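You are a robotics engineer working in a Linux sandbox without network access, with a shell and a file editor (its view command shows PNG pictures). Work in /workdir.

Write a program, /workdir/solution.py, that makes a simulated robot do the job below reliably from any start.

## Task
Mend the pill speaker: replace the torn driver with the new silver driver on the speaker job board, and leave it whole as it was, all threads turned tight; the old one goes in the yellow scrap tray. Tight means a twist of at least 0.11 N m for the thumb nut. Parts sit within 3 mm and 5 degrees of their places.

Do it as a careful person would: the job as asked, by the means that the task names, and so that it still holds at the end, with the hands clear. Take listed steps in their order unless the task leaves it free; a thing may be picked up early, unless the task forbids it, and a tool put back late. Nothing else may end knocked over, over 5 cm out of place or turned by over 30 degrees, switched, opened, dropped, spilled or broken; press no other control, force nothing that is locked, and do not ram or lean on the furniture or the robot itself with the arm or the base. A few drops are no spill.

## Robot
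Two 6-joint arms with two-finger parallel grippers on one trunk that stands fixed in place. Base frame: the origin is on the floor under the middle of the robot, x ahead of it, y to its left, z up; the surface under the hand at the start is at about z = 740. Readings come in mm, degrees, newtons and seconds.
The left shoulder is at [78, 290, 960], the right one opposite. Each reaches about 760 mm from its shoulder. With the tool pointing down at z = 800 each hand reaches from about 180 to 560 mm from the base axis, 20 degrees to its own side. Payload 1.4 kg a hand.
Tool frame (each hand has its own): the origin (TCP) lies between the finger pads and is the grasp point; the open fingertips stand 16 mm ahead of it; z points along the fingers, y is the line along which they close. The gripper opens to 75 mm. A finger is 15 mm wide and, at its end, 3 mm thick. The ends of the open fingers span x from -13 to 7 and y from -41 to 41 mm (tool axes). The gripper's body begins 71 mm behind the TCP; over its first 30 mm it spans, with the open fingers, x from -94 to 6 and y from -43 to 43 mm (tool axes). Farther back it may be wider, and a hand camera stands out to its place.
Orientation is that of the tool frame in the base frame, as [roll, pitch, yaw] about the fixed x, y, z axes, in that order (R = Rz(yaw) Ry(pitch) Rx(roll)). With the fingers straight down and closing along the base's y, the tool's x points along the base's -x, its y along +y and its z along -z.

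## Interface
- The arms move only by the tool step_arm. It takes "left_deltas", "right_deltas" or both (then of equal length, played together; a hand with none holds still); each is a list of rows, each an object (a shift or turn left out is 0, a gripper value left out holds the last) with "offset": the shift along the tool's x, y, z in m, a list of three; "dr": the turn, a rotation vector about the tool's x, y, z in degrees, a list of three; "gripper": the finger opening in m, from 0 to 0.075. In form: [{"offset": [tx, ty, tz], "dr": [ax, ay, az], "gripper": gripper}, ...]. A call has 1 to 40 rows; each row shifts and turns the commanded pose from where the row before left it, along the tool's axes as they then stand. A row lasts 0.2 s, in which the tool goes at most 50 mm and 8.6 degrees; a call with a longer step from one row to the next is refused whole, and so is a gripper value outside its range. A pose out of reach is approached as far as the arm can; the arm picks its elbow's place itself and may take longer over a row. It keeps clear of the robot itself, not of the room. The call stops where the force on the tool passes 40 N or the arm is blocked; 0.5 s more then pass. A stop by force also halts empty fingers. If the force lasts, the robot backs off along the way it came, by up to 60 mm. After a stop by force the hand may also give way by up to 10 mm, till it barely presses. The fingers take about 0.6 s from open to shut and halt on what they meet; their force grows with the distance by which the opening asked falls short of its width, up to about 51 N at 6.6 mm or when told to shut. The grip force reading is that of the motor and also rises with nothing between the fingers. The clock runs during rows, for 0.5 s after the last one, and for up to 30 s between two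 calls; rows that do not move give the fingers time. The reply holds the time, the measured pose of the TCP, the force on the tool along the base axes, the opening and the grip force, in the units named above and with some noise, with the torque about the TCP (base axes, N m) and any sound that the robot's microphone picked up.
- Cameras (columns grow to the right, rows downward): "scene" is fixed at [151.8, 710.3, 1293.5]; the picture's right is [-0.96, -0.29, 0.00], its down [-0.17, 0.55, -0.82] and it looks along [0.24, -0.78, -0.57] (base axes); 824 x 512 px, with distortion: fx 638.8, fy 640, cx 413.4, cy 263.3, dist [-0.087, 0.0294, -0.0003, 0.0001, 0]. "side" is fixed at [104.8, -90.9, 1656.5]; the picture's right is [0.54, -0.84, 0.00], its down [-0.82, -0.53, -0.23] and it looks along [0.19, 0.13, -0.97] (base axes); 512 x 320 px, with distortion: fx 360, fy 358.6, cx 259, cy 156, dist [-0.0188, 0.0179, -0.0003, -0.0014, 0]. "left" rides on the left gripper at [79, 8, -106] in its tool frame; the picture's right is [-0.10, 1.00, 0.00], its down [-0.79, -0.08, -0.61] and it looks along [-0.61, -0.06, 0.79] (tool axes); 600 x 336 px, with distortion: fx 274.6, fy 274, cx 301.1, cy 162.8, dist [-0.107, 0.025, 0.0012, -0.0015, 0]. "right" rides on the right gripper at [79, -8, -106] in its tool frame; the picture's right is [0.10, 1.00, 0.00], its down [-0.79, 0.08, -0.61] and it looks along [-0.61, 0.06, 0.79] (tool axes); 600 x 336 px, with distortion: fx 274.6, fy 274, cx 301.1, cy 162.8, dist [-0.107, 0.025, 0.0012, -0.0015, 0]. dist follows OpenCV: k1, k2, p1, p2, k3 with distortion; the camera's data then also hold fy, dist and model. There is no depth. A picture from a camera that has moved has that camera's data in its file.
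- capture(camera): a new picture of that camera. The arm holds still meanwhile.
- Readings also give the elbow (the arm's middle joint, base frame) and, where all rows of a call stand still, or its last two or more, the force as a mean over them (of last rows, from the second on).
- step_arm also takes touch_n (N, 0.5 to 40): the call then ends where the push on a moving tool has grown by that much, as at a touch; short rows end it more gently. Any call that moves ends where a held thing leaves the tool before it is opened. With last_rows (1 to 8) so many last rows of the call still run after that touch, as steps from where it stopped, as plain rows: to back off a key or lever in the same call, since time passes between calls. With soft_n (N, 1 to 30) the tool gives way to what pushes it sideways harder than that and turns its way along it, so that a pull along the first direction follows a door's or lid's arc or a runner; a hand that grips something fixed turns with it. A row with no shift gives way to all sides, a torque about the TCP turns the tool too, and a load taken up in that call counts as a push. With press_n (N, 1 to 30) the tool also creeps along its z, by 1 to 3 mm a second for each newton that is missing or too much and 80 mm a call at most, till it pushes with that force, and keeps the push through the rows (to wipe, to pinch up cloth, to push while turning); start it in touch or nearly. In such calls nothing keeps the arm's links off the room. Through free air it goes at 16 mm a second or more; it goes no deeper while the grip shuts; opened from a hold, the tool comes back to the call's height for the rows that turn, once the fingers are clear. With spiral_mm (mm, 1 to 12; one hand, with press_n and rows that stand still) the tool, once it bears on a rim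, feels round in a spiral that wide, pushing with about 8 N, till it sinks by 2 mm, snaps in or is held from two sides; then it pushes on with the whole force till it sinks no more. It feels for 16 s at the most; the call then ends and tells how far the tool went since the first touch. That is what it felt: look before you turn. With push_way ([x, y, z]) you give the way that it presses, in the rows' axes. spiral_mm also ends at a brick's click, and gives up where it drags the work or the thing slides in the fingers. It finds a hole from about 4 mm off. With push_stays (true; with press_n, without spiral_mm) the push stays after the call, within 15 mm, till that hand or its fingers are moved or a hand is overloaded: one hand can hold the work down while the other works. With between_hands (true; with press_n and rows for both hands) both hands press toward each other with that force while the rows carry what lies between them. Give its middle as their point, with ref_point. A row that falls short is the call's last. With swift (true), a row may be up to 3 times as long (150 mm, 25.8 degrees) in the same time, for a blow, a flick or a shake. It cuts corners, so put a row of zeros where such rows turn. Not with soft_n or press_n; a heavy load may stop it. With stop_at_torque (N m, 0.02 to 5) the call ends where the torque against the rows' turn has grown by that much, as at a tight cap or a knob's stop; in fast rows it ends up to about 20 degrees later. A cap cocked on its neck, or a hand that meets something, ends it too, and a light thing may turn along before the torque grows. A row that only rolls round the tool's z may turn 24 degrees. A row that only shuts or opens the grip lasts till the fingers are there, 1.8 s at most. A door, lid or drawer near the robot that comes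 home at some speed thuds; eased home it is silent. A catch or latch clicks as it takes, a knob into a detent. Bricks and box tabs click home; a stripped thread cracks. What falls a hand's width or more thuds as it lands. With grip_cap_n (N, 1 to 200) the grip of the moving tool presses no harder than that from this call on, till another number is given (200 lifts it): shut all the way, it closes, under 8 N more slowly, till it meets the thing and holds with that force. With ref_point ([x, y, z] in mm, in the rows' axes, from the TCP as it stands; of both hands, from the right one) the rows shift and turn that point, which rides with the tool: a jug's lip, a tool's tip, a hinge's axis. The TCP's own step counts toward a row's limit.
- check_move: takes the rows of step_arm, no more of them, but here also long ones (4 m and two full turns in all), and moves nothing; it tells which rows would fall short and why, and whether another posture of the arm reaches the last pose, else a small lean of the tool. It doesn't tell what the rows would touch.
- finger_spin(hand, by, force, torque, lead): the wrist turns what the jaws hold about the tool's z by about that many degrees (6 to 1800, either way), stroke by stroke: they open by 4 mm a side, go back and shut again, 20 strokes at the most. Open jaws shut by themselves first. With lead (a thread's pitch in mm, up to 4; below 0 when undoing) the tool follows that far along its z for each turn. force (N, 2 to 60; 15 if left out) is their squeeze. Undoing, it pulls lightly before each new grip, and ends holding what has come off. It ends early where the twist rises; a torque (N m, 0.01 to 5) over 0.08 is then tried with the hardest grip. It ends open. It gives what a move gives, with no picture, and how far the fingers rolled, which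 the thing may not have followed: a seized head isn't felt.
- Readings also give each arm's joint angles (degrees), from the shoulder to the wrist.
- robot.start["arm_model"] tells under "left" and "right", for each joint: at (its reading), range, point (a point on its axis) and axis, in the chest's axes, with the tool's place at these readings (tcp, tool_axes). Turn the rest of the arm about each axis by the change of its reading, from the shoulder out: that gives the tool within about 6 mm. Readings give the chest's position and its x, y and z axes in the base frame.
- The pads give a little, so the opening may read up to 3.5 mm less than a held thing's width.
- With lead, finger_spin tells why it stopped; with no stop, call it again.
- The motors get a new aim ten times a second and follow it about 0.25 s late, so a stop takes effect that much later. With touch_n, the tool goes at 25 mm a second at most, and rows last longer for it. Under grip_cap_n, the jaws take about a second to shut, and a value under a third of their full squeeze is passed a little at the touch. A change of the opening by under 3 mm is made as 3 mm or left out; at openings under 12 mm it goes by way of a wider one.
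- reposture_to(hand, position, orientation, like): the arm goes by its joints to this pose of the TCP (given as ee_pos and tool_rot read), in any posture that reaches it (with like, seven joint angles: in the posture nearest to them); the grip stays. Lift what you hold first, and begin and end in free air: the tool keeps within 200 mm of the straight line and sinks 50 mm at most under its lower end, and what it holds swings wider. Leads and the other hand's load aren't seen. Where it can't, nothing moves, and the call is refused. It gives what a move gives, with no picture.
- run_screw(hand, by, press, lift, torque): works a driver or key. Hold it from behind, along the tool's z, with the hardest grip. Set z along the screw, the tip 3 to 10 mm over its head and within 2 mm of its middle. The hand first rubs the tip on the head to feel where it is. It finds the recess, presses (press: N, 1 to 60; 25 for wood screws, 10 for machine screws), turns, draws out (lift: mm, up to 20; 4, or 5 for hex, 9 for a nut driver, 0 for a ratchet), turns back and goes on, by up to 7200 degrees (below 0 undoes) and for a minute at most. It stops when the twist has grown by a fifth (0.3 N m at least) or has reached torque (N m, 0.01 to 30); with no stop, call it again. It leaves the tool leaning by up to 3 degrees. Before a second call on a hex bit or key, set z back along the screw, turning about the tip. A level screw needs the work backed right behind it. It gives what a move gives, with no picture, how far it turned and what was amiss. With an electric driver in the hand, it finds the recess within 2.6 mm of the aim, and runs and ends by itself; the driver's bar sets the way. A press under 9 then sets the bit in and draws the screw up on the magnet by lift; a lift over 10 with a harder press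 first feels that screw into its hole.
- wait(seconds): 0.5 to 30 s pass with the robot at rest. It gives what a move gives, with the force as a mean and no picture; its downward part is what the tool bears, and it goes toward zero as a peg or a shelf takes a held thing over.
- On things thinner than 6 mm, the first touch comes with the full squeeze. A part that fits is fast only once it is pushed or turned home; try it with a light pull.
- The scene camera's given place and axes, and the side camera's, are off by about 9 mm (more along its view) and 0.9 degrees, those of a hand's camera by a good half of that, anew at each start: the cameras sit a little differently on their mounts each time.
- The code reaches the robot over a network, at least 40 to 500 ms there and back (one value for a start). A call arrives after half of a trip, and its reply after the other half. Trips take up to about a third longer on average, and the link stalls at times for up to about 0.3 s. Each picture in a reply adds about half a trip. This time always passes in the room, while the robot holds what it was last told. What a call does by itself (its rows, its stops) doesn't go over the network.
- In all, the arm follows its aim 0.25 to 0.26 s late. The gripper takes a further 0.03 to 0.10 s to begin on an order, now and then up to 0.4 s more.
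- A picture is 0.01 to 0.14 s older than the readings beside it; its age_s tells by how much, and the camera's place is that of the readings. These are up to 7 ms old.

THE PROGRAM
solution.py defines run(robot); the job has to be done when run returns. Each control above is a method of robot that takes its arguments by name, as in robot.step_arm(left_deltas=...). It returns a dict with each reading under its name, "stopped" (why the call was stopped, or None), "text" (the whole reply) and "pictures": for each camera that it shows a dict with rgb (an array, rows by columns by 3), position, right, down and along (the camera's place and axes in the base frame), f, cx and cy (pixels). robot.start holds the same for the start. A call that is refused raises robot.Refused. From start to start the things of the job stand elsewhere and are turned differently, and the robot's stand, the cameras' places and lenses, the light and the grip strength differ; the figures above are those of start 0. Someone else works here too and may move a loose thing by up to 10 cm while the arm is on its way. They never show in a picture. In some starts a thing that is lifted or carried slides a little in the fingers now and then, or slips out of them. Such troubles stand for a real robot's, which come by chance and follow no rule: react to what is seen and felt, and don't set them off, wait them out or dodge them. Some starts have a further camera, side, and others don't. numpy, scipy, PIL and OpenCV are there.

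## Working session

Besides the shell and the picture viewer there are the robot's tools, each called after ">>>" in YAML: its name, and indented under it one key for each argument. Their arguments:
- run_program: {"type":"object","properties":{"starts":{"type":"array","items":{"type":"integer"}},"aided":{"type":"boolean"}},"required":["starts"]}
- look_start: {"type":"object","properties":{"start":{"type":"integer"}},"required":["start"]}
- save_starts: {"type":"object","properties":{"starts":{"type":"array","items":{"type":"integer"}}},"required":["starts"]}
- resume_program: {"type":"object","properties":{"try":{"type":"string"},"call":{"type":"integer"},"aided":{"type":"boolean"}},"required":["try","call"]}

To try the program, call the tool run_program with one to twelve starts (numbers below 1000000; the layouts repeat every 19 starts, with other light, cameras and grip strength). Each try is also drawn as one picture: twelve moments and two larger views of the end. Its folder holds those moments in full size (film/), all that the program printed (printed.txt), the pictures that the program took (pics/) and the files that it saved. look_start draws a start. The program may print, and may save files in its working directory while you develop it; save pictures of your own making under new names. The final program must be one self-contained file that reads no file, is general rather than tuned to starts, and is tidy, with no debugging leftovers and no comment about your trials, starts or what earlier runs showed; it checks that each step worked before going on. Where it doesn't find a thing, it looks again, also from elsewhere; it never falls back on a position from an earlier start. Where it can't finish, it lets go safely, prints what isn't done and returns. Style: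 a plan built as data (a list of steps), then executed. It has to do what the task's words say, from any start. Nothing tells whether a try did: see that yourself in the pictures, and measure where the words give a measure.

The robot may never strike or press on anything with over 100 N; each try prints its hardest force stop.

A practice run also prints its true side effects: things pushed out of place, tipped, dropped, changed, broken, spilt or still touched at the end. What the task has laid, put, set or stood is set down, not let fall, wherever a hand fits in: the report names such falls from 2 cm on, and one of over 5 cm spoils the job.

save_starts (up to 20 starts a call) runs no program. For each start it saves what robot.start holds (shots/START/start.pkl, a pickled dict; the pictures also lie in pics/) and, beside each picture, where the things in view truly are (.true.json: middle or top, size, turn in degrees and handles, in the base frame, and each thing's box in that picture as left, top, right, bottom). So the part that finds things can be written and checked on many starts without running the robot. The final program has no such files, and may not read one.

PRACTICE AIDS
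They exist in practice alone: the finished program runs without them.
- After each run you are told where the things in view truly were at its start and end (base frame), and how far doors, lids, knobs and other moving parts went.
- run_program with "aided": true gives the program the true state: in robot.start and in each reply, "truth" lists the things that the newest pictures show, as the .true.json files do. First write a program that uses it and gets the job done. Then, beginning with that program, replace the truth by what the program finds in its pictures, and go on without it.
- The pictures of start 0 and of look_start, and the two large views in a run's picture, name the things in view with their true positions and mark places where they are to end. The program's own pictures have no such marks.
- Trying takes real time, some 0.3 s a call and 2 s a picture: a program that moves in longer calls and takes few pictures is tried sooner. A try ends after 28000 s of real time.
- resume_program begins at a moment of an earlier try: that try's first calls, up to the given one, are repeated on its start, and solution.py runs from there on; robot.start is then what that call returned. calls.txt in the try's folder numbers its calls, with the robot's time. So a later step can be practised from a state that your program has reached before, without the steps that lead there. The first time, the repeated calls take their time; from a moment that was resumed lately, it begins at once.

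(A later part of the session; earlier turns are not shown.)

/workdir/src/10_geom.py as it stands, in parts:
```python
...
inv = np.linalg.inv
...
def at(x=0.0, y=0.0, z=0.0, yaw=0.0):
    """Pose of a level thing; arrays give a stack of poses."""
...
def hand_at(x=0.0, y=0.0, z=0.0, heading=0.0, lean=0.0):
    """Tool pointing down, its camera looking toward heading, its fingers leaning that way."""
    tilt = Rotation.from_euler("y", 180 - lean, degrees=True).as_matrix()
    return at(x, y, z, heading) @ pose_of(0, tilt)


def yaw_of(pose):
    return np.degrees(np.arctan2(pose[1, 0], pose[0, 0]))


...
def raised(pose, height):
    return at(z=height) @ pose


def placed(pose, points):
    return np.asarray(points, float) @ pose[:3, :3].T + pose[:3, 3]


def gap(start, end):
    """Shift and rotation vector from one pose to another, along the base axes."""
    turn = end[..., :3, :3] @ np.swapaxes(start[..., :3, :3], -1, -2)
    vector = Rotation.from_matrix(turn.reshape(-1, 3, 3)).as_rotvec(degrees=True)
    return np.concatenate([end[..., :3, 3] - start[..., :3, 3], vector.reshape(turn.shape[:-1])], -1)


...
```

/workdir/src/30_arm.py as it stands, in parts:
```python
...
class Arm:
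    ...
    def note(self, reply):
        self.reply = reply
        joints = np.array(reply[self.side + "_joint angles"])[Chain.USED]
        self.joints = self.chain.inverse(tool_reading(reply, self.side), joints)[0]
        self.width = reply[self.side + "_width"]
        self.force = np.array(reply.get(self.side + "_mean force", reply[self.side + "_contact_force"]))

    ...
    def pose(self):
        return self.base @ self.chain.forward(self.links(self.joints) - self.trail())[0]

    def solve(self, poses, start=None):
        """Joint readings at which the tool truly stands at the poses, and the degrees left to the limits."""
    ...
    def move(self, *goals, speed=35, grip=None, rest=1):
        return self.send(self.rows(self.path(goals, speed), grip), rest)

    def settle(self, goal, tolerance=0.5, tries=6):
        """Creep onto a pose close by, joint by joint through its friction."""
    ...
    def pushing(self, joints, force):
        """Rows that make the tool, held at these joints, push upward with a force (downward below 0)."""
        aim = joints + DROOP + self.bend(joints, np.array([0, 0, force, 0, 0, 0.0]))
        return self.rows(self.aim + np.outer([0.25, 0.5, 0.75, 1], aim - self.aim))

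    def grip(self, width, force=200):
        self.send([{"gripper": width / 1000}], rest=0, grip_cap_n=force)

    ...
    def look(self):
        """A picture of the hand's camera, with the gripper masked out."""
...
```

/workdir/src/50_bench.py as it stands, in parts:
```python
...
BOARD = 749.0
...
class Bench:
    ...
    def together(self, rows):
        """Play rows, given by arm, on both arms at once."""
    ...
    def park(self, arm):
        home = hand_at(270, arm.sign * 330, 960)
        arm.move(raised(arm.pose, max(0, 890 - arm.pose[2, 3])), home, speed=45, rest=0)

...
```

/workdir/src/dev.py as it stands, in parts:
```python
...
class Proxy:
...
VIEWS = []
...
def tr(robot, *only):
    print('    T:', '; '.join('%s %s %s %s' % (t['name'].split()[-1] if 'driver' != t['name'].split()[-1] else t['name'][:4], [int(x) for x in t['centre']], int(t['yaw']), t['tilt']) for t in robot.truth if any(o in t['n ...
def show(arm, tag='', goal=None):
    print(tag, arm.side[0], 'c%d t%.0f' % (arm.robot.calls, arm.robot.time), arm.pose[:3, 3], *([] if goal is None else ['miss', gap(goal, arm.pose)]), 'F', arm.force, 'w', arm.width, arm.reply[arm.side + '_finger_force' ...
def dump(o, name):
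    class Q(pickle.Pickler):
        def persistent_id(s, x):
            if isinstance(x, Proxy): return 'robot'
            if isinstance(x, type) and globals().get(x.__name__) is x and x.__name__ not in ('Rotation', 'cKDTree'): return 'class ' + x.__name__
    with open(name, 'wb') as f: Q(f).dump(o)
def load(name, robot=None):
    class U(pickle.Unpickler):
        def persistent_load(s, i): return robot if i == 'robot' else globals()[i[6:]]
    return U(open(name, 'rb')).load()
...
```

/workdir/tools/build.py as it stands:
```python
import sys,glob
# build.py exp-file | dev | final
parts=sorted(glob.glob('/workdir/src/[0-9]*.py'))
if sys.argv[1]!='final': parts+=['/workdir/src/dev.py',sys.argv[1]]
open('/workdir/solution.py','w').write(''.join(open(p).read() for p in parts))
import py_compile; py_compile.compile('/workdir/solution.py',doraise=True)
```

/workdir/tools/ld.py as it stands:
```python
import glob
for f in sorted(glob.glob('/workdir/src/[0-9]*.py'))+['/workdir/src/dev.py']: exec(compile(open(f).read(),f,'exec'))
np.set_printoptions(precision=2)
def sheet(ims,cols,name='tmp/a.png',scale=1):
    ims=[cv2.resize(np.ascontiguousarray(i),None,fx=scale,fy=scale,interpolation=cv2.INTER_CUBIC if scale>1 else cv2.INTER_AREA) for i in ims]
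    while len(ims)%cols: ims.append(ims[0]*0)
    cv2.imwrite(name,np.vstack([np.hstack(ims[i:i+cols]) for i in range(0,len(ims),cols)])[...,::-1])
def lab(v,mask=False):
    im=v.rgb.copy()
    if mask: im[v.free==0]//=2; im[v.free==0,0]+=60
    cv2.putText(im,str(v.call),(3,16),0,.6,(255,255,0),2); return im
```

View /workdir/tmp/a.png

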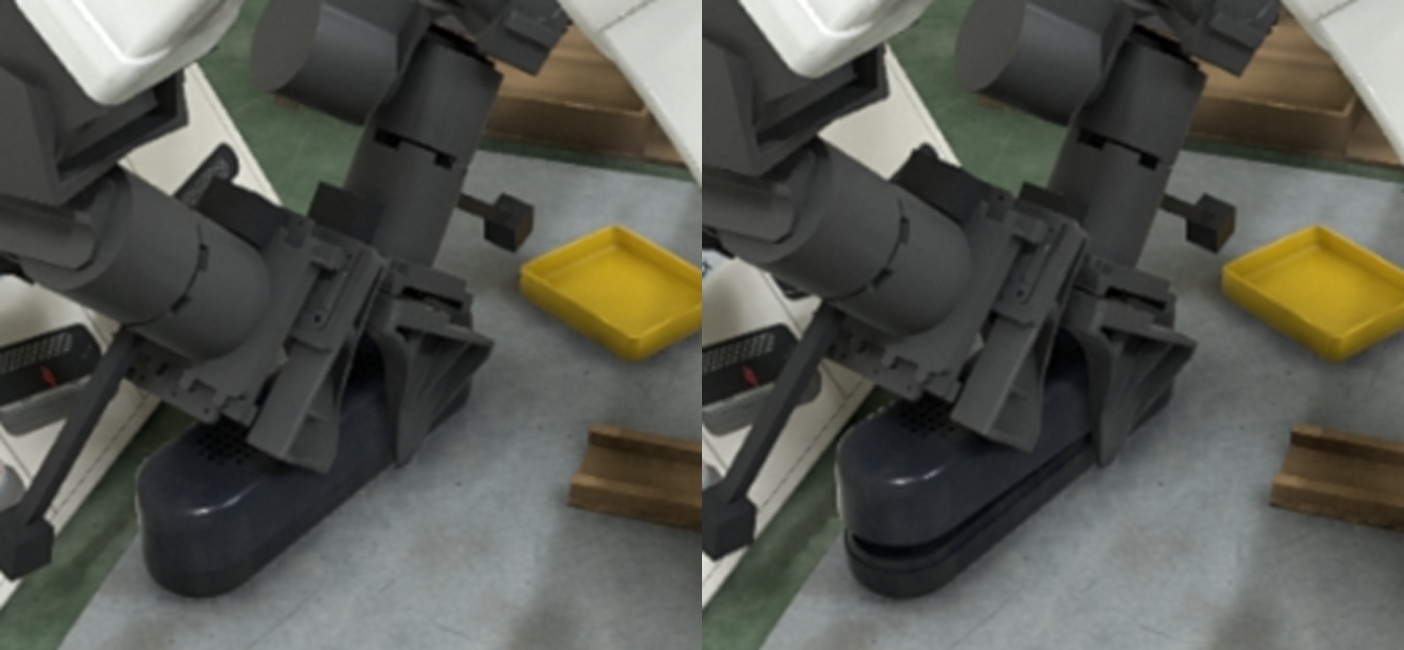

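```bash
cd /workdir
python - <<'E'
s=open('src/30_arm.py').read()
s=s.replace('''        self.width = reply[self.side + "_width"]
''','''        if reply.get("stopped"):
            self.aim = self.joints
        self.width = reply[self.side + "_width"]
''')
open('src/30_arm.py','w').write(s)
E
cat > exp/e5.py <<'E'
def run(robot):
    robot = Proxy(robot, 61); b = load('/workdir/runs/013_start0/prepull.pkl', robot); L, R = b.arms
    try:
        S = b.speaker
        hold = S @ hand_at(-35, 0, 17, 0, 36); pull = S @ hand_at(35, 0, 51, 180, 45)
        R.grip(0); L.grip(0)
        qr, ql, z0 = R.joints, L.joints, L.pose[2, 3]
        for F in range(8, 32, 3):
            b.together({R: R.pushing(qr, -min(F + 8, 33)), L: L.pushing(ql, F)})
            print(F, 'L', gap(pull, L.pose), L.force)
            if L.pose[2, 3] > z0 + 7: break
        b.together({R: R.pushing(qr, 0), L: L.pushing(L.joints, 3)}); show(L, 'relaxed', pull)
        R.grip(75); R.move(S @ at(-45, 0, 30) @ inv(S) @ hold, S @ at(-90, 0, 110) @ inv(S) @ hold, speed=15); b.park(R); show(L, 'alone', pull)
        L.move(raised(pull, 55), speed=8); show(L, 'lifted', raised(pull, 55)); robot.capture(camera='scene'); tr(robot, 'housing', 'grille')
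        there = at(215, 250, BOARD - 22, 90) @ inv(S) @ pull
        L.move(raised(there, 75), speed=25); L.move(raised(there, 15), speed=15); L.move(raised(there, -3), speed=5); show(L, 'set', there)
        L.grip(75); L.move(raised(there, 70), speed=15); robot.capture(camera='scene'); tr(robot, 'housing', 'grille')
        head = yaw_of(S) - 90
        nut = hand_at(*placed(S, [93, 0, 62]), head)
        L.move(raised(nut, 90), speed=45); L.move(raised(nut, 40), grip=36, speed=15); L.look()
        L.move(raised(nut, 15), speed=8); L.look(); L.move(nut, speed=8); show(L, 'nut', nut); L.settle(nut); show(L, 'nut', nut); L.look()
        dump(b, 'atnut.pkl'); print('checkpoint', robot.calls, L.joints)
        for k in range(2):
            rep = robot.finger_spin(hand='left', by=-360, force=20, lead=-1.0); L.note(rep); show(L, 'spun', nut)
            print([l for l in rep['text'].split('\n') if not l.startswith(('right', 'chest', 'left_'))], L.joints); L.look(); tr(robot, 'housing', 'nut')
    finally:
        dump(VIEWS, 'views.pkl')
E
python tools/build.py exp/e5.py
```

```text
(no output)
```

>>> resume_program:
  try: "013_start0"
  call: 61
  aided: true

```text
start 0: the program crashed; ended at 127 s after 12 calls; force stops 0; side effects: pill grille is still touched; picture: runs/014_start0/film.png
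truly, at the start (base frame, mm): pill speaker housing middle [405.0, 91.0, 776.0], turned -109.0 degrees; silver driver middle [323.0, 259.0, 762.0], turned -83.0 degrees; pill speaker grille middle [405.0, 91.0, 790.0], turned -109.0 degrees; yellow scrap tray top [291.0, -118.0, 753.0], turned 148.0 degrees; scrap tray middle [291.0, -118.0, 759.0], turned -32.0 degrees; speaker job board middle [315.0, 46.0, 744.0], turned -89.0 degrees; parts rest middle [220.0, 44.0, 756.0], turned -89.0 degrees; solder reel middle [181.0, -340.0, 754.0], turned -85.0 degrees; speaker leaflet middle [612.0, 61.0, 873.0], turned -90.0 degrees; solder reel middle [181.0, -426.0, 754.0], turned -94.0 degrees; wooden caddy middle [421.0, -430.0, 762.0], turned -90.0 degrees
truly, at the end (base frame, mm): pill speaker housing middle [405.0, 91.0, 776.0], turned -109.0 degrees; silver driver middle [323.0, 259.0, 762.0], turned -83.0 degrees; silver driver middle [390.0, 46.0, 775.0], turned -109.0 degrees; driver gasket middle [405.0, 91.0, 787.0], turned -109.0 degrees; clamp plate middle [405.0, 91.0, 796.0], turned -109.0 degrees; thumb nut middle [436.0, 179.0, 799.0], turned -109.0 degrees; thumb nut middle [375.0, 3.0, 799.0], turned -109.0 degrees; pill speaker grille middle [403.0, 91.0, 840.0], turned -109.0 degrees; torn driver middle [421.0, 136.0, 775.0], turned -109.0 degrees; yellow scrap tray top [291.0, -118.0, 753.0], turned 148.0 degrees; speaker job board middle [315.0, 46.0, 744.0], turned -89.0 degrees; speaker leaflet middle [612.0, 61.0, 873.0], turned -90.0 degrees; solder reel middle [181.0, -340.0, 754.0], turned -85.0 degrees; parts rest middle [220.0, 44.0, 756.0], turned -89.0 degrees; solder reel middle [181.0, -426.0, 754.0], turned -94.0 degrees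; wooden caddy middle [421.0, -430.0, 762.0], turned -90.0 degrees
8 L [ 0.8  1.   0.2  0.   0.  -0.1] [ 2.8 -0.9 -3.9]
11 L [ 0.4  0.2  0.1  0.   0.  -0.2] [ 3.2 -0.2 -6.8]
14 L [ 0.5  0.4  5.6 -0.2 -0.1  0. ] [ 1.3  0.1 -8.5]
17 L [ 0.5  0.9 11.7 -0.3  0.2  0.3] [ 0.7 -0.6 -9.4]
relaxed l c68 t116 [421.  127.8 811.5] miss [ 0.3  1.3 11.5  0.1  0.1  0.4] F [ 0.8 -0.7 -2.6] w 57.1 50.3
alone l c71 t124 [421.  127.8 811.5] miss [ 0.3  1.3 11.5  0.1  0.1  0.4] F [ 0.8 -0.7 -2.6] w 57.1 50.3
lifted l c72 t127 [419.7 126.4 851.3] miss [-1.  -0.1 -3.7 -0.1  0.4 -0. ] F [ 0.6  1.1 -3.5] w 57.1 51.0
    T: housing [405, 91, 776] -109 0; grille [404, 91, 840] -109 3
Traceback (most recent call last):
  File "solution.py", line 673, in run
    L.move(raised(there, 75), speed=25); L.move(raised(there, 15), speed=15); L.move(raised(there, -3), speed=5); show(L, 'set', there)
    ~~~~~~^^^^^^^^^^^^^^^^^^^^^^^^^^^^^
  File "solution.py", line 447, in move
    return self.send(self.rows(self.path(goals, speed), grip), rest)
                               ~~~~~~~~~^^^^^^^^^^^^^^
  File "solution.py", line 431, in path
    raise Trouble(f"the {self.side} arm can't reach {poses[-1][:3, 3].round()}")
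<run_path>.Trouble: the left arm can't reach [215. 285. 853.]
```

```bash
cd /workdir; python - <<'E'
exec(open('/workdir/tools/ld.py').read())
b=load('/workdir/runs/013_start0/prepull.pkl'); L=b.left; S=b.speaker; pull = S @ hand_at(35, 0, 51, 180, 45)
for x,y,yaw in ((215,250,90),(240,230,70),(240,220,60),(230,220,45),(250,210,50),(330,335,10),(330,335,30)):
    there = at(x,y, BOARD - 22, yaw) @ inv(S) @ pull; print(x,y,yaw,L.solve(there),L.solve(raised(there,75))[1])
E
```

```text
215 250 90 (array([ -21.94,   15.04,  150.53,   40.72,   50.71, -118.39]), array(-0.39)) -0.5563224072406427
240 230 70 (array([  -9.69,   24.93,  135.2 ,   51.83,   53.81, -127.6 ]), array(-9.6)) -9.737600206437264
240 220 60 (array([  -4.73,   28.17,  130.07,   56.95,   56.21, -133.15]), array(-15.15)) -15.273139034989754
230 220 45 (array([  -0.34,   31.76,  124.84,   64.23,   62.  , -143.73]), array(-25.73)) -25.83830705960503
250 210 50 (array([   0.27,   32.69,  122.28,   63.02,   58.81, -138.3 ]), array(-20.3)) -20.415965884093964
330 335 10 (array([  -7.11,   56.98,   77.35,   95.43,   89.89, -176.49]), array(-58.49)) -58.53830455650481
330 335 30 (array([ -13.03,   55.28,   80.6 ,   92.81,   80.02, -166.35]), array(-48.35)) -48.4001638131264
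```

```bash
cd /workdir && ls -la . src exp tools runs | head -100
```

```text
.:
total 84
drwxr-xr-x 11 agent agent  4096 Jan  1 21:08 .
drwxr-xr-x 22 root  root   4096 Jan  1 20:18 ..
drwxr-xr-x  2 agent agent  4096 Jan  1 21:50 __pycache__
drwxr-xr-x  2 agent agent  4096 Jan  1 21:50 exp
drwxr-xr-x  2 agent agent  4096 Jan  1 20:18 pics
drwxr-xr-x 25 agent agent  4096 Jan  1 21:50 runs
drwxr-xr-x 21 agent agent  4096 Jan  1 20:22 shots
-rw-r--r--  1 agent agent 33613 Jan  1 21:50 solution.py
drwxr-xr-x  2 agent agent  4096 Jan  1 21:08 src
drwxr-xr-x  3 agent agent  4096 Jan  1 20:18 start0
drwxr-xr-x  2 agent agent  4096 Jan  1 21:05 tmp
drwxr-xr-x  2 agent agent  4096 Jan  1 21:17 tools

exp:
total 28
drwxr-xr-x  2 agent agent 4096 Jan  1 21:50 .
drwxr-xr-x 11 agent agent 4096 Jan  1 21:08 ..
-rw-r--r--  1 agent agent 1781 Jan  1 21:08 e1.py
-rw-r--r--  1 agent agent  991 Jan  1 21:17 e2.py
-rw-r--r--  1 agent agent 1459 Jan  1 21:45 e3.py
-rw-r--r--  1 agent agent  771 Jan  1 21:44 e4.py
-rw-r--r--  1 agent agent 1965 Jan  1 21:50 e5.py

runs:
total 100
drwxr-xr-x 25 agent agent 4096 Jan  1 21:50 .
drwxr-xr-x 11 agent agent 4096 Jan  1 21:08 ..
drwxr-xr-x  4 agent agent 4096 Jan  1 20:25 002_start0
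drwxr-xr-x  4 agent agent 4096 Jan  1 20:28 003_start0
drwxr-xr-x  4 agent agent 4096 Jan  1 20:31 004_start0
drwxr-xr-x  4 agent agent 4096 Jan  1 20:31 004_start1
drwxr-xr-x  4 agent agent 4096 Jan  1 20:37 005_start0
drwxr-xr-x  4 agent agent 4096 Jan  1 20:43 006_start0
drwxr-xr-x  4 agent agent 4096 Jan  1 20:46 007_start0
drwxr-xr-x  4 agent agent 4096 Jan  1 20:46 007_start7
drwxr-xr-x  4 agent agent 4096 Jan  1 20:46 007_start9
drwxr-xr-x  4 agent agent 4096 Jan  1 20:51 008_start0
drwxr-xr-x  4 agent agent 4096 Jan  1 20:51 008_start1
drwxr-xr-x  4 agent agent 4096 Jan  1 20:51 008_start11
drwxr-xr-x  4 agent agent 4096 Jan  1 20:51 008_start14
drwxr-xr-x  4 agent agent 4096 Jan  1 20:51 008_start2
drwxr-xr-x  4 agent agent 4096 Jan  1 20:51 008_start5
drwxr-xr-x  4 agent agent 4096 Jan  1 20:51 008_start7
drwxr-xr-x  4 agent agent 4096 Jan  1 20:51 008_start9
drwxr-xr-x  4 agent agent 4096 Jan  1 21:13 009_start0
drwxr-xr-x  4 agent agent 4096 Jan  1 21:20 010_start0
drwxr-xr-x  4 agent agent 4096 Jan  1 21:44 011_start0
drwxr-xr-x  3 agent agent 4096 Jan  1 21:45 012_start0
drwxr-xr-x  4 agent agent 4096 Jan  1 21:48 013_start0
drwxr-xr-x  4 agent agent 4096 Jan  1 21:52 014_start0

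src:
total 52
drwxr-xr-x  2 agent agent 4096 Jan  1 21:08 .
drwxr-xr-x 11 agent agent 4096 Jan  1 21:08 ..
-rw-r--r--  1 agent agent 4684 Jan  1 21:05 10_geom.py
-rw-r--r--  1 agent agent 9955 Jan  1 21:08 20_view.py
-rw-r--r--  1 agent agent 8556 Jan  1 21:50 30_arm.py
-rw-r--r--  1 agent agent 5885 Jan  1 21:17 50_bench.py
-rw-r--r--  1 agent agent 2568 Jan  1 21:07 dev.py

tools:
total 112
drwxr-xr-x  2 agent agent 4096 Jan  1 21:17 .
drwxr-xr-x 11 agent agent 4096 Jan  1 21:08 ..
-rw-r--r--  1 agent agent 2369 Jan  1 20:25 base0.py
-rw-r--r--  1 agent agent 4770 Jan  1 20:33 base1.py
-rw-r--r--  1 agent agent  322 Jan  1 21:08 build.py
-rw-r--r--  1 agent agent 2452 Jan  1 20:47 cal0.py
-rw-r--r--  1 agent agent 2106 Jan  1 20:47 cal1.py
-rw-r--r--  1 agent agent 2262 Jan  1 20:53 cal2.py
-rw-r--r--  1 agent agent 1227 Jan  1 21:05 cal3.py
-rw-r--r--  1 agent agent 1882 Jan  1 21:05 cal4.py
-rw-r--r--  1 agent agent 1792 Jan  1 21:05 cal5.py
-rw-r--r--  1 agent agent 1408 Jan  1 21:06 cal6.py
-rw-r--r--  1 agent agent  712 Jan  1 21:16 cal7.py
-rw-r--r--  1 agent agent 2028 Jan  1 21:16 cal8.py
-rw-r--r--  1 agent agent 2341 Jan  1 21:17 cal9.py
-rw-r--r--  1 agent agent 1258 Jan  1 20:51 fing0.py
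-rw-r--r--  1 agent agent 3048 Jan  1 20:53 fing1.py
-rw-r--r--  1 agent agent 1656 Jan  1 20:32 kin0.py
-rw-r--r--  1 agent agent  663 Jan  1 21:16 ld.py
-rw-r--r--  1 agent agent  622 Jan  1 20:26 mont.py
-rw-r--r--  1 agent agent 1143 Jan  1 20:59 stiff0.py
-rw-r--r--  1 agent agent 1482 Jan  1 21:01 stiff1.py
-rw-r--r--  1 agent agent 1319 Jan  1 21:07 t1.py
-rw-r--r--  1 agent agent  889 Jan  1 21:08 t2.py
-rw-r--r--  1 agent agent  894 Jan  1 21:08 t3.py
-rw-r--r--  1 agent agent  642 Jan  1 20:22 table.py
-rw-r--r--  1 agent agent 1886 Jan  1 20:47 v0.py
```

```bash
cd /workdir && cat src/10_geom.py src/20_view.py
```

```text
import cv2
import numpy as np
from scipy import ndimage as ndi
from scipy.optimize import least_squares
from scipy.spatial import cKDTree
from scipy.spatial.transform import Rotation

inv = np.linalg.inv
norm = np.linalg.norm


class Trouble(Exception):
    """A step could not be done."""


# ---------------------------------------------------------------- poses (4 x 4, mm, degrees)

def pose_of(position, rotation):
    pose = np.eye(4)
    pose[:3, :3], pose[:3, 3] = rotation, position
    return pose


def at(x=0.0, y=0.0, z=0.0, yaw=0.0):
    """Pose of a level thing; arrays give a stack of poses."""
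    x, y, z, yaw = np.broadcast_arrays(x, y, z, np.radians(yaw))
    pose = np.zeros(x.shape + (4, 4))
    pose[..., 0, 0] = pose[..., 1, 1] = np.cos(yaw)
    pose[..., 1, 0], pose[..., 0, 1] = np.sin(yaw), -np.sin(yaw)
    pose[..., 2, 2] = pose[..., 3, 3] = 1
    pose[..., :3, 3] = np.stack([x, y, z], -1)
    return pose


def hand_at(x=0.0, y=0.0, z=0.0, heading=0.0, lean=0.0):
    """Tool pointing down, its camera looking toward heading, its fingers leaning that way."""
    tilt = Rotation.from_euler("y", 180 - lean, degrees=True).as_matrix()
    return at(x, y, z, heading) @ pose_of(0, tilt)


def yaw_of(pose):
    return np.degrees(np.arctan2(pose[1, 0], pose[0, 0]))


def tilt_of(pose):
    return np.degrees(np.arccos(np.clip(pose[2, 2], -1, 1)))


def levelled(pose, z):
    return at(pose[0, 3], pose[1, 3], z, yaw_of(pose))


def raised(pose, height):
    return at(z=height) @ pose


def placed(pose, points):
    return np.asarray(points, float) @ pose[:3, :3].T + pose[:3, 3]


def gap(start, end):
    """Shift and rotation vector from one pose to another, along the base axes."""
    turn = end[..., :3, :3] @ np.swapaxes(start[..., :3, :3], -1, -2)
    vector = Rotation.from_matrix(turn.reshape(-1, 3, 3)).as_rotvec(degrees=True)
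    return np.concatenate([end[..., :3, 3] - start[..., :3, 3], vector.reshape(turn.shape[:-1])], -1)


def nudged(pose, step):
    """The pose moved by a step as gap gives it."""
    turn = Rotation.from_rotvec(step[3:], degrees=True).as_matrix()
    return pose_of(pose[:3, 3] + step[:3], turn @ pose[:3, :3])


def wrapped(angle, period=360.0):
    return (angle + period / 2) % period - period / 2


class Chain:
    """The six moving joints of an arm, as the robot's own model gives them."""
    USED = [0, 1, 3, 4, 5, 6]

    def __init__(self, model, chest):
        self.zero = np.array(model["at"])[self.USED]
        self.low, self.high = np.array(model["range"])[self.USED].T
        self.points = placed(chest, model["point"])[self.USED]
        axes = np.array(model["axis"])[self.USED] @ chest[:3, :3].T
        self.axes = axes / norm(axes, axis=1)[:, None]
        self.tool = chest @ pose_of(model["tcp"], Rotation.from_matrix(np.array(model["tool_axes"]).T).as_matrix())
        self.twists = np.zeros((6, 4, 4))
        for twist, axis, point in zip(self.twists, self.axes, self.points):
            twist[:3, :3], twist[:3, 3] = np.cross(np.eye(3), axis), np.cross(point, axis)

    def forward(self, joints):
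        """Tool pose and its change per degree of each joint; joints may be a stack."""
        angles = np.radians(joints - self.zero)[..., None, None]
        pose, axes, points = np.broadcast_to(np.eye(4), angles.shape[:-3] + (4, 4)), [], []
        for k, twist in enumerate(self.twists):
            axes.append(pose[..., :3, :3] @ self.axes[k])
            points.append(pose[..., :3, :3] @ self.points[k] + pose[..., :3, 3])
            angle = angles[..., k, :, :]
            pose = pose @ (np.eye(4) + np.sin(angle) * twist + (1 - np.cos(angle)) * (twist @ twist))
        pose = pose @ self.tool
        axes, points = np.stack(axes, -2), np.stack(points, -2)
        shifts = np.radians(np.cross(axes, pose[..., None, :3, 3] - points))
        return pose, np.swapaxes(np.concatenate([shifts, axes], -1), -1, -2)

    def inverse(self, goal, joints, rounds=12):
        """Joints for a pose, found from the given ones on, and how far they miss it."""
        weight = np.array([1, 1, 1, 3, 3, 3.0])
        joints = np.broadcast_to(joints, goal.shape[:-2] + (6,)).astype(float)
        for _ in range(rounds):
            pose, slope = self.forward(joints)
            miss, slope = gap(pose, goal) * weight, slope * weight[:, None]
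            if abs(miss).max() < 1e-3:
                break
            back = np.swapaxes(slope, -1, -2)
            step = np.linalg.solve(back @ slope + 0.003 * np.eye(6), back @ miss[..., None])[..., 0]
            joints = joints + step / np.maximum(1, abs(step).max(-1, keepdims=True) / 25)
        return joints, norm(miss, axis=-1)


# ---------------------------------------------------------------- pictures

class View:
    """A picture with its lens and the camera's pose."""

    def __init__(self, picture, pose):
        self.rgb, self.pose = picture["rgb"], pose
        self.lens = np.array([[picture["f"], 0, picture["cx"]], [0, picture["fy"], picture["cy"]], [0, 0, 1]])
        self.dist = np.array(picture["dist"], float)
        self.log = np.log(self.rgb.astype(np.float32) + 10)
        self.free = np.ones(self.rgb.shape[:2], np.uint8)

    def pixels(self, points):
        local = (np.asarray(points, float) - self.pose[:3, 3]) @ self.pose[:3, :3]
        depth = np.maximum(local[..., 2], 1e-3)
        x, y = np.clip(local[..., 0] / depth, -3, 3), np.clip(local[..., 1] / depth, -3, 3)
        k1, k2, p1, p2 = self.dist[:4]
        r = x * x + y * y
        gain = 1 + k1 * r + k2 * r * r
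        bent = np.stack([x * gain + 2 * p1 * x * y + p2 * (r + 2 * x * x),
                         y * gain + 2 * p2 * x * y + p1 * (r + 2 * y * y)], -1)
        return bent * np.diag(self.lens)[:2] + self.lens[:2, 2]

    def on_plane(self, pixels, z):
        """Where the rays through the pixels meet the level plane at z."""
        flat = cv2.undistortPointsIter(np.asarray(pixels, float).reshape(-1, 1, 2), self.lens, self.dist,
                                       None, None, (3, 30, 1e-8))[:, 0]
        rays = np.c_[flat, np.ones(len(flat))] @ self.pose[:3, :3].T
        return self.pose[:3, 3] + rays * ((z - self.pose[2, 3]) / np.minimum(rays[:, 2], -1e-3))[:, None]

    def sample(self, image, pixels):
        """Values of an image of this view at pixels given as rows x columns x 2."""
        return cv2.remap(image, pixels.astype(np.float32), None, cv2.INTER_LINEAR)

    def shows(self, pixels):
        spots = np.round(pixels).astype(int)
        height, width = self.free.shape
        inside = ((spots >= 2) & (spots < [width - 2, height - 2])).all(-1)
        return inside & (self.free[spots[..., 1].clip(0, height - 1), spots[..., 0].clip(0, width - 1)] > 0)

    def hide(self, points, margin=2):
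        """Take the outline of a convex body out of the usable part of the picture."""
        hull = cv2.convexHull(np.round(self.pixels(points)).astype(np.int32))
        cv2.fillConvexPoly(self.free, hull, 0)
        cv2.polylines(self.free, [hull], True, 0, 2 * margin + 1)

    def from_above(self, plane, half_x, half_y, step):
        """The picture laid onto a plane (first index along its x), and which cells it shows."""
        x, y = np.meshgrid(np.arange(-half_x, half_x + 1e-6, step), np.arange(-half_y, half_y + 1e-6, step),
                           indexing="ij")
        pixels = self.pixels(placed(plane, np.stack([x, y, 0 * x], -1)))
        return self.sample(self.log, pixels), self.shows(pixels)


def rises(view, image, pixels, normals, reach):
    """Along each normal: the offset and the height of the steepest rise of the image."""
    offsets = np.arange(-reach - 2, reach + 2.01, 0.5)
    profile = view.sample(image, pixels[:, None] + normals[:, None] * offsets[:, None])
    slope = ndi.gaussian_filter1d(profile, 1.4, axis=1, order=1)[:, 3:-3]
    rows, best = np.arange(len(slope)), slope[:, 1:-1].argmax(1) + 1
    before, peak, after = slope[rows, best - 1], slope[rows, best], slope[rows, best + 1]
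    offset = offsets[3:-3][best] + 0.25 * (before - after) / np.minimum(before - 2 * peak + after, -1e-6)
    return offset, np.where((peak >= before) & (peak >= after), peak, 0)


# The outline of a finger as its own camera sees it: x, thickness from the inner face, z.
FINGER = np.array([[5.29, 22.25, -47.34], [5.23, 7.45, -11.82], [5.10, 2.95, 14.15], [6.18, 0, 15.29],
                   [-6.07, 0.08, 15.97], [-19.03, 0, 0.66], [-34.77, 1.12, -16.34], [-49.14, 2.08, -32.34]])
FINGER_SPOTS = [np.linspace(*span) for span in ((.05, .9, 10), (.1, .88, 8), (.5, .5, 1), (.25, .8, 4),
                                                (.2, .9, 4), (.1, .9, 4), (.1, .9, 4))]


def finger_edges(width):
    """Points on the outlines of both fingers in the tool frame, and the outlines' directions."""
    legs = np.diff(FINGER, axis=0)
    points = np.vstack([start + spots[:, None] * leg for start, leg, spots in zip(FINGER, legs, FINGER_SPOTS)])
    ways = np.repeat(legs / norm(legs, axis=1)[:, None], [len(spots) for spots in FINGER_SPOTS], axis=0)
    points[:, 1] += width / 2
    mirror = np.array([1, -1, 1])
    return np.vstack([points, points * mirror]), np.vstack([ways, -ways * mirror])


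def fit_mount(shots, nominal):
    """The camera's pose in the tool frame from (view, opening) pairs, and the share of edges that agree."""
    state = np.zeros(7)
    for reach in (30, 20, 10, 6, 4, 3, 2, 2):
        found = []
        for view, width in shots:
            view.pose = nudged(nominal, state[:6])
            points, ways = finger_edges(width)
            pixels = view.pixels(points)
            along = view.pixels(points + 0.1 * ways) - pixels
            normals = along[:, ::-1] * [-1, 1] / norm(along, axis=1)[:, None]
            offset, height = rises(view, view.rgb.astype(np.float32).mean(2), pixels, normals, reach)
            found.append((view, points, pixels + normals * offset[:, None], normals, height > 4))

        def misses(values):
            result = []
            for view, points, targets, normals, good in found:
                view.pose = nudged(nominal, values[:6])
                result.append((((view.pixels(points) - targets) * normals).sum(1) + values[6])[good])
            return np.concatenate(result + [values * [.03, .03, .03, .2, .2, .2, 1]])

        state = least_squares(misses, state, loss="soft_l1", f_scale=max(0.3, reach / 10), max_nfev=8).x
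    agree = (abs(misses(state)[:-7]) < 0.6).sum() / sum(len(item[1]) for item in found)
    return nudged(nominal, state[:6]), agree


HOLE_PITCH = np.array([5.755, 6.145])


def dark_dots(view):
    """Middles of the small round dark spots of a picture."""
    grey = np.log(view.rgb.astype(np.float32).mean(2) + 8)
    pit = cv2.GaussianBlur(grey, (0, 0), 2.6) - cv2.GaussianBlur(grey, (0, 0), 1.1)
    y, x = np.nonzero(((pit == ndi.maximum_filter(pit, 5)) & (pit > 0.05) & (view.free > 0))[3:-3, 3:-3])
    y, x = y + 3, x + 3
    xx, yy = pit[y, x + 1] - 2 * pit[y, x] + pit[y, x - 1], pit[y + 1, x] - 2 * pit[y, x] + pit[y - 1, x]
    xy = (pit[y + 1, x + 1] + pit[y - 1, x - 1] - pit[y + 1, x - 1] - pit[y - 1, x + 1]) / 4
    gx, gy = (pit[y, x + 1] - pit[y, x - 1]) / 2, (pit[y + 1, x] - pit[y - 1, x]) / 2
    det = xx * yy - xy ** 2
    keep = det > 0.15 * (xx + yy) ** 2
    det = np.where(keep, det, 1)
    return np.c_[x - (yy * gx - xy * gy) / det, y - (xx * gy - xy * gx) / det][keep]


def hole_lattice(view, guess):
    """The grille's holes near a guess of its top: their places on the grille and their pixels, or None."""
    pixels = dark_dots(view)
    if len(pixels) < 50:
        return None
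    flat = placed(inv(guess), view.on_plane(pixels, guess[2, 3]))[:, :2]
    near = norm(flat, axis=1) < 200
    pixels, flat = pixels[near], flat[near]
    if len(flat) < 50:
        return None
    distance, neighbour = cKDTree(flat).query(flat, 5)
    inner = np.nonzero((abs(distance[:, 1:] - 6) < 1.4).all(1))[0]
    if len(inner) < 10:
        return None
    seed = inner[np.argmin(norm(flat[inner] - np.median(flat[inner], 0), axis=1))]
    inner = inner[norm(flat[inner] - flat[seed], axis=1) < 90]
    links = (flat[neighbour[inner, 1:]] - flat[inner, None]).reshape(-1, 2) @ [1, 1j]
    angle = np.angle(((links / abs(links)) ** 4).sum()) / 4
    grid = (flat - flat[seed]) @ [1, 1j] * np.exp(-1j * angle) / np.median(distance[inner, 1:])
    if grid[inner].imag.std() > grid[inner].real.std():
        grid = grid * (1j if angle > 0 else -1j)
    grid = np.c_[grid.real, grid.imag]
    for radius in (1.6, 2.6, 4.5, 8, 14, 30):
        cells = np.round(grid)
        good = (norm(grid - cells, axis=1) < 0.25) & (norm(cells, axis=1) < radius)
        if good.sum() < 5:
            return None
        if radius < 3:
            lifted = np.c_[flat, np.ones(len(flat))]
            grid = lifted @ np.linalg.lstsq(lifted[good], cells[good], rcond=None)[0]
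        else:
            mapping = cv2.findHomography(flat[good], cells[good])[0]
            if mapping is None:
                return None
            grid = cv2.perspectiveTransform(flat[None], mapping)[0]
    good = norm(grid - np.round(grid), axis=1) < 0.12
    cells, pixels, options = np.round(grid[good]), pixels[good], []
    for shift in np.ndindex(29, 5):
        shifted = cells + shift - (14, 2)
        size = abs(shifted)
        fits = (size[:, 0] <= 13) & (size[:, 1] <= 2) & (size.sum(1) < 15)
        options.append((fits.sum() + 0.2 * (fits & (size[:, 0] == 13)).sum(), shifted[fits], pixels[fits]))
    options.sort(key=lambda option: -option[0])
    score, cells, pixels = options[0]
    if score - options[1][0] < 0.3 or len(cells) < 60:
        return None
    return np.c_[cells * HOLE_PITCH, np.zeros(len(cells))], pixels


def sight_grille(view, guess):
    """The grille's top in the camera's frame and the weight matrix of that measurement, or None."""
    holes = hole_lattice(view, guess)
    if holes is None:
        return None
    points, pixels = holes
    _, turn, shift = cv2.solvePnP(points, pixels, view.lens, view.dist)
    seen = view.pose @ pose_of(shift[:, 0], cv2.Rodrigues(turn)[0])
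    if norm(view.pixels(placed(seen, points)) - pixels, axis=1).mean() > 0.5 or tilt_of(seen) > 30:
        return None
    seen = inv(view.pose) @ seen

    def project(pose):
        return view.pixels(placed(view.pose @ pose, points)).ravel()

    slope = np.array([project(nudged(seen, step)) - project(seen) for step in 0.01 * np.eye(6)]).T / 0.01
    spread = inv(slope.T @ slope) * 0.2 ** 2 + np.diag([.4, .4, .4, .2, .2, .1]) ** 2
    return seen, inv(np.linalg.cholesky(spread))
```

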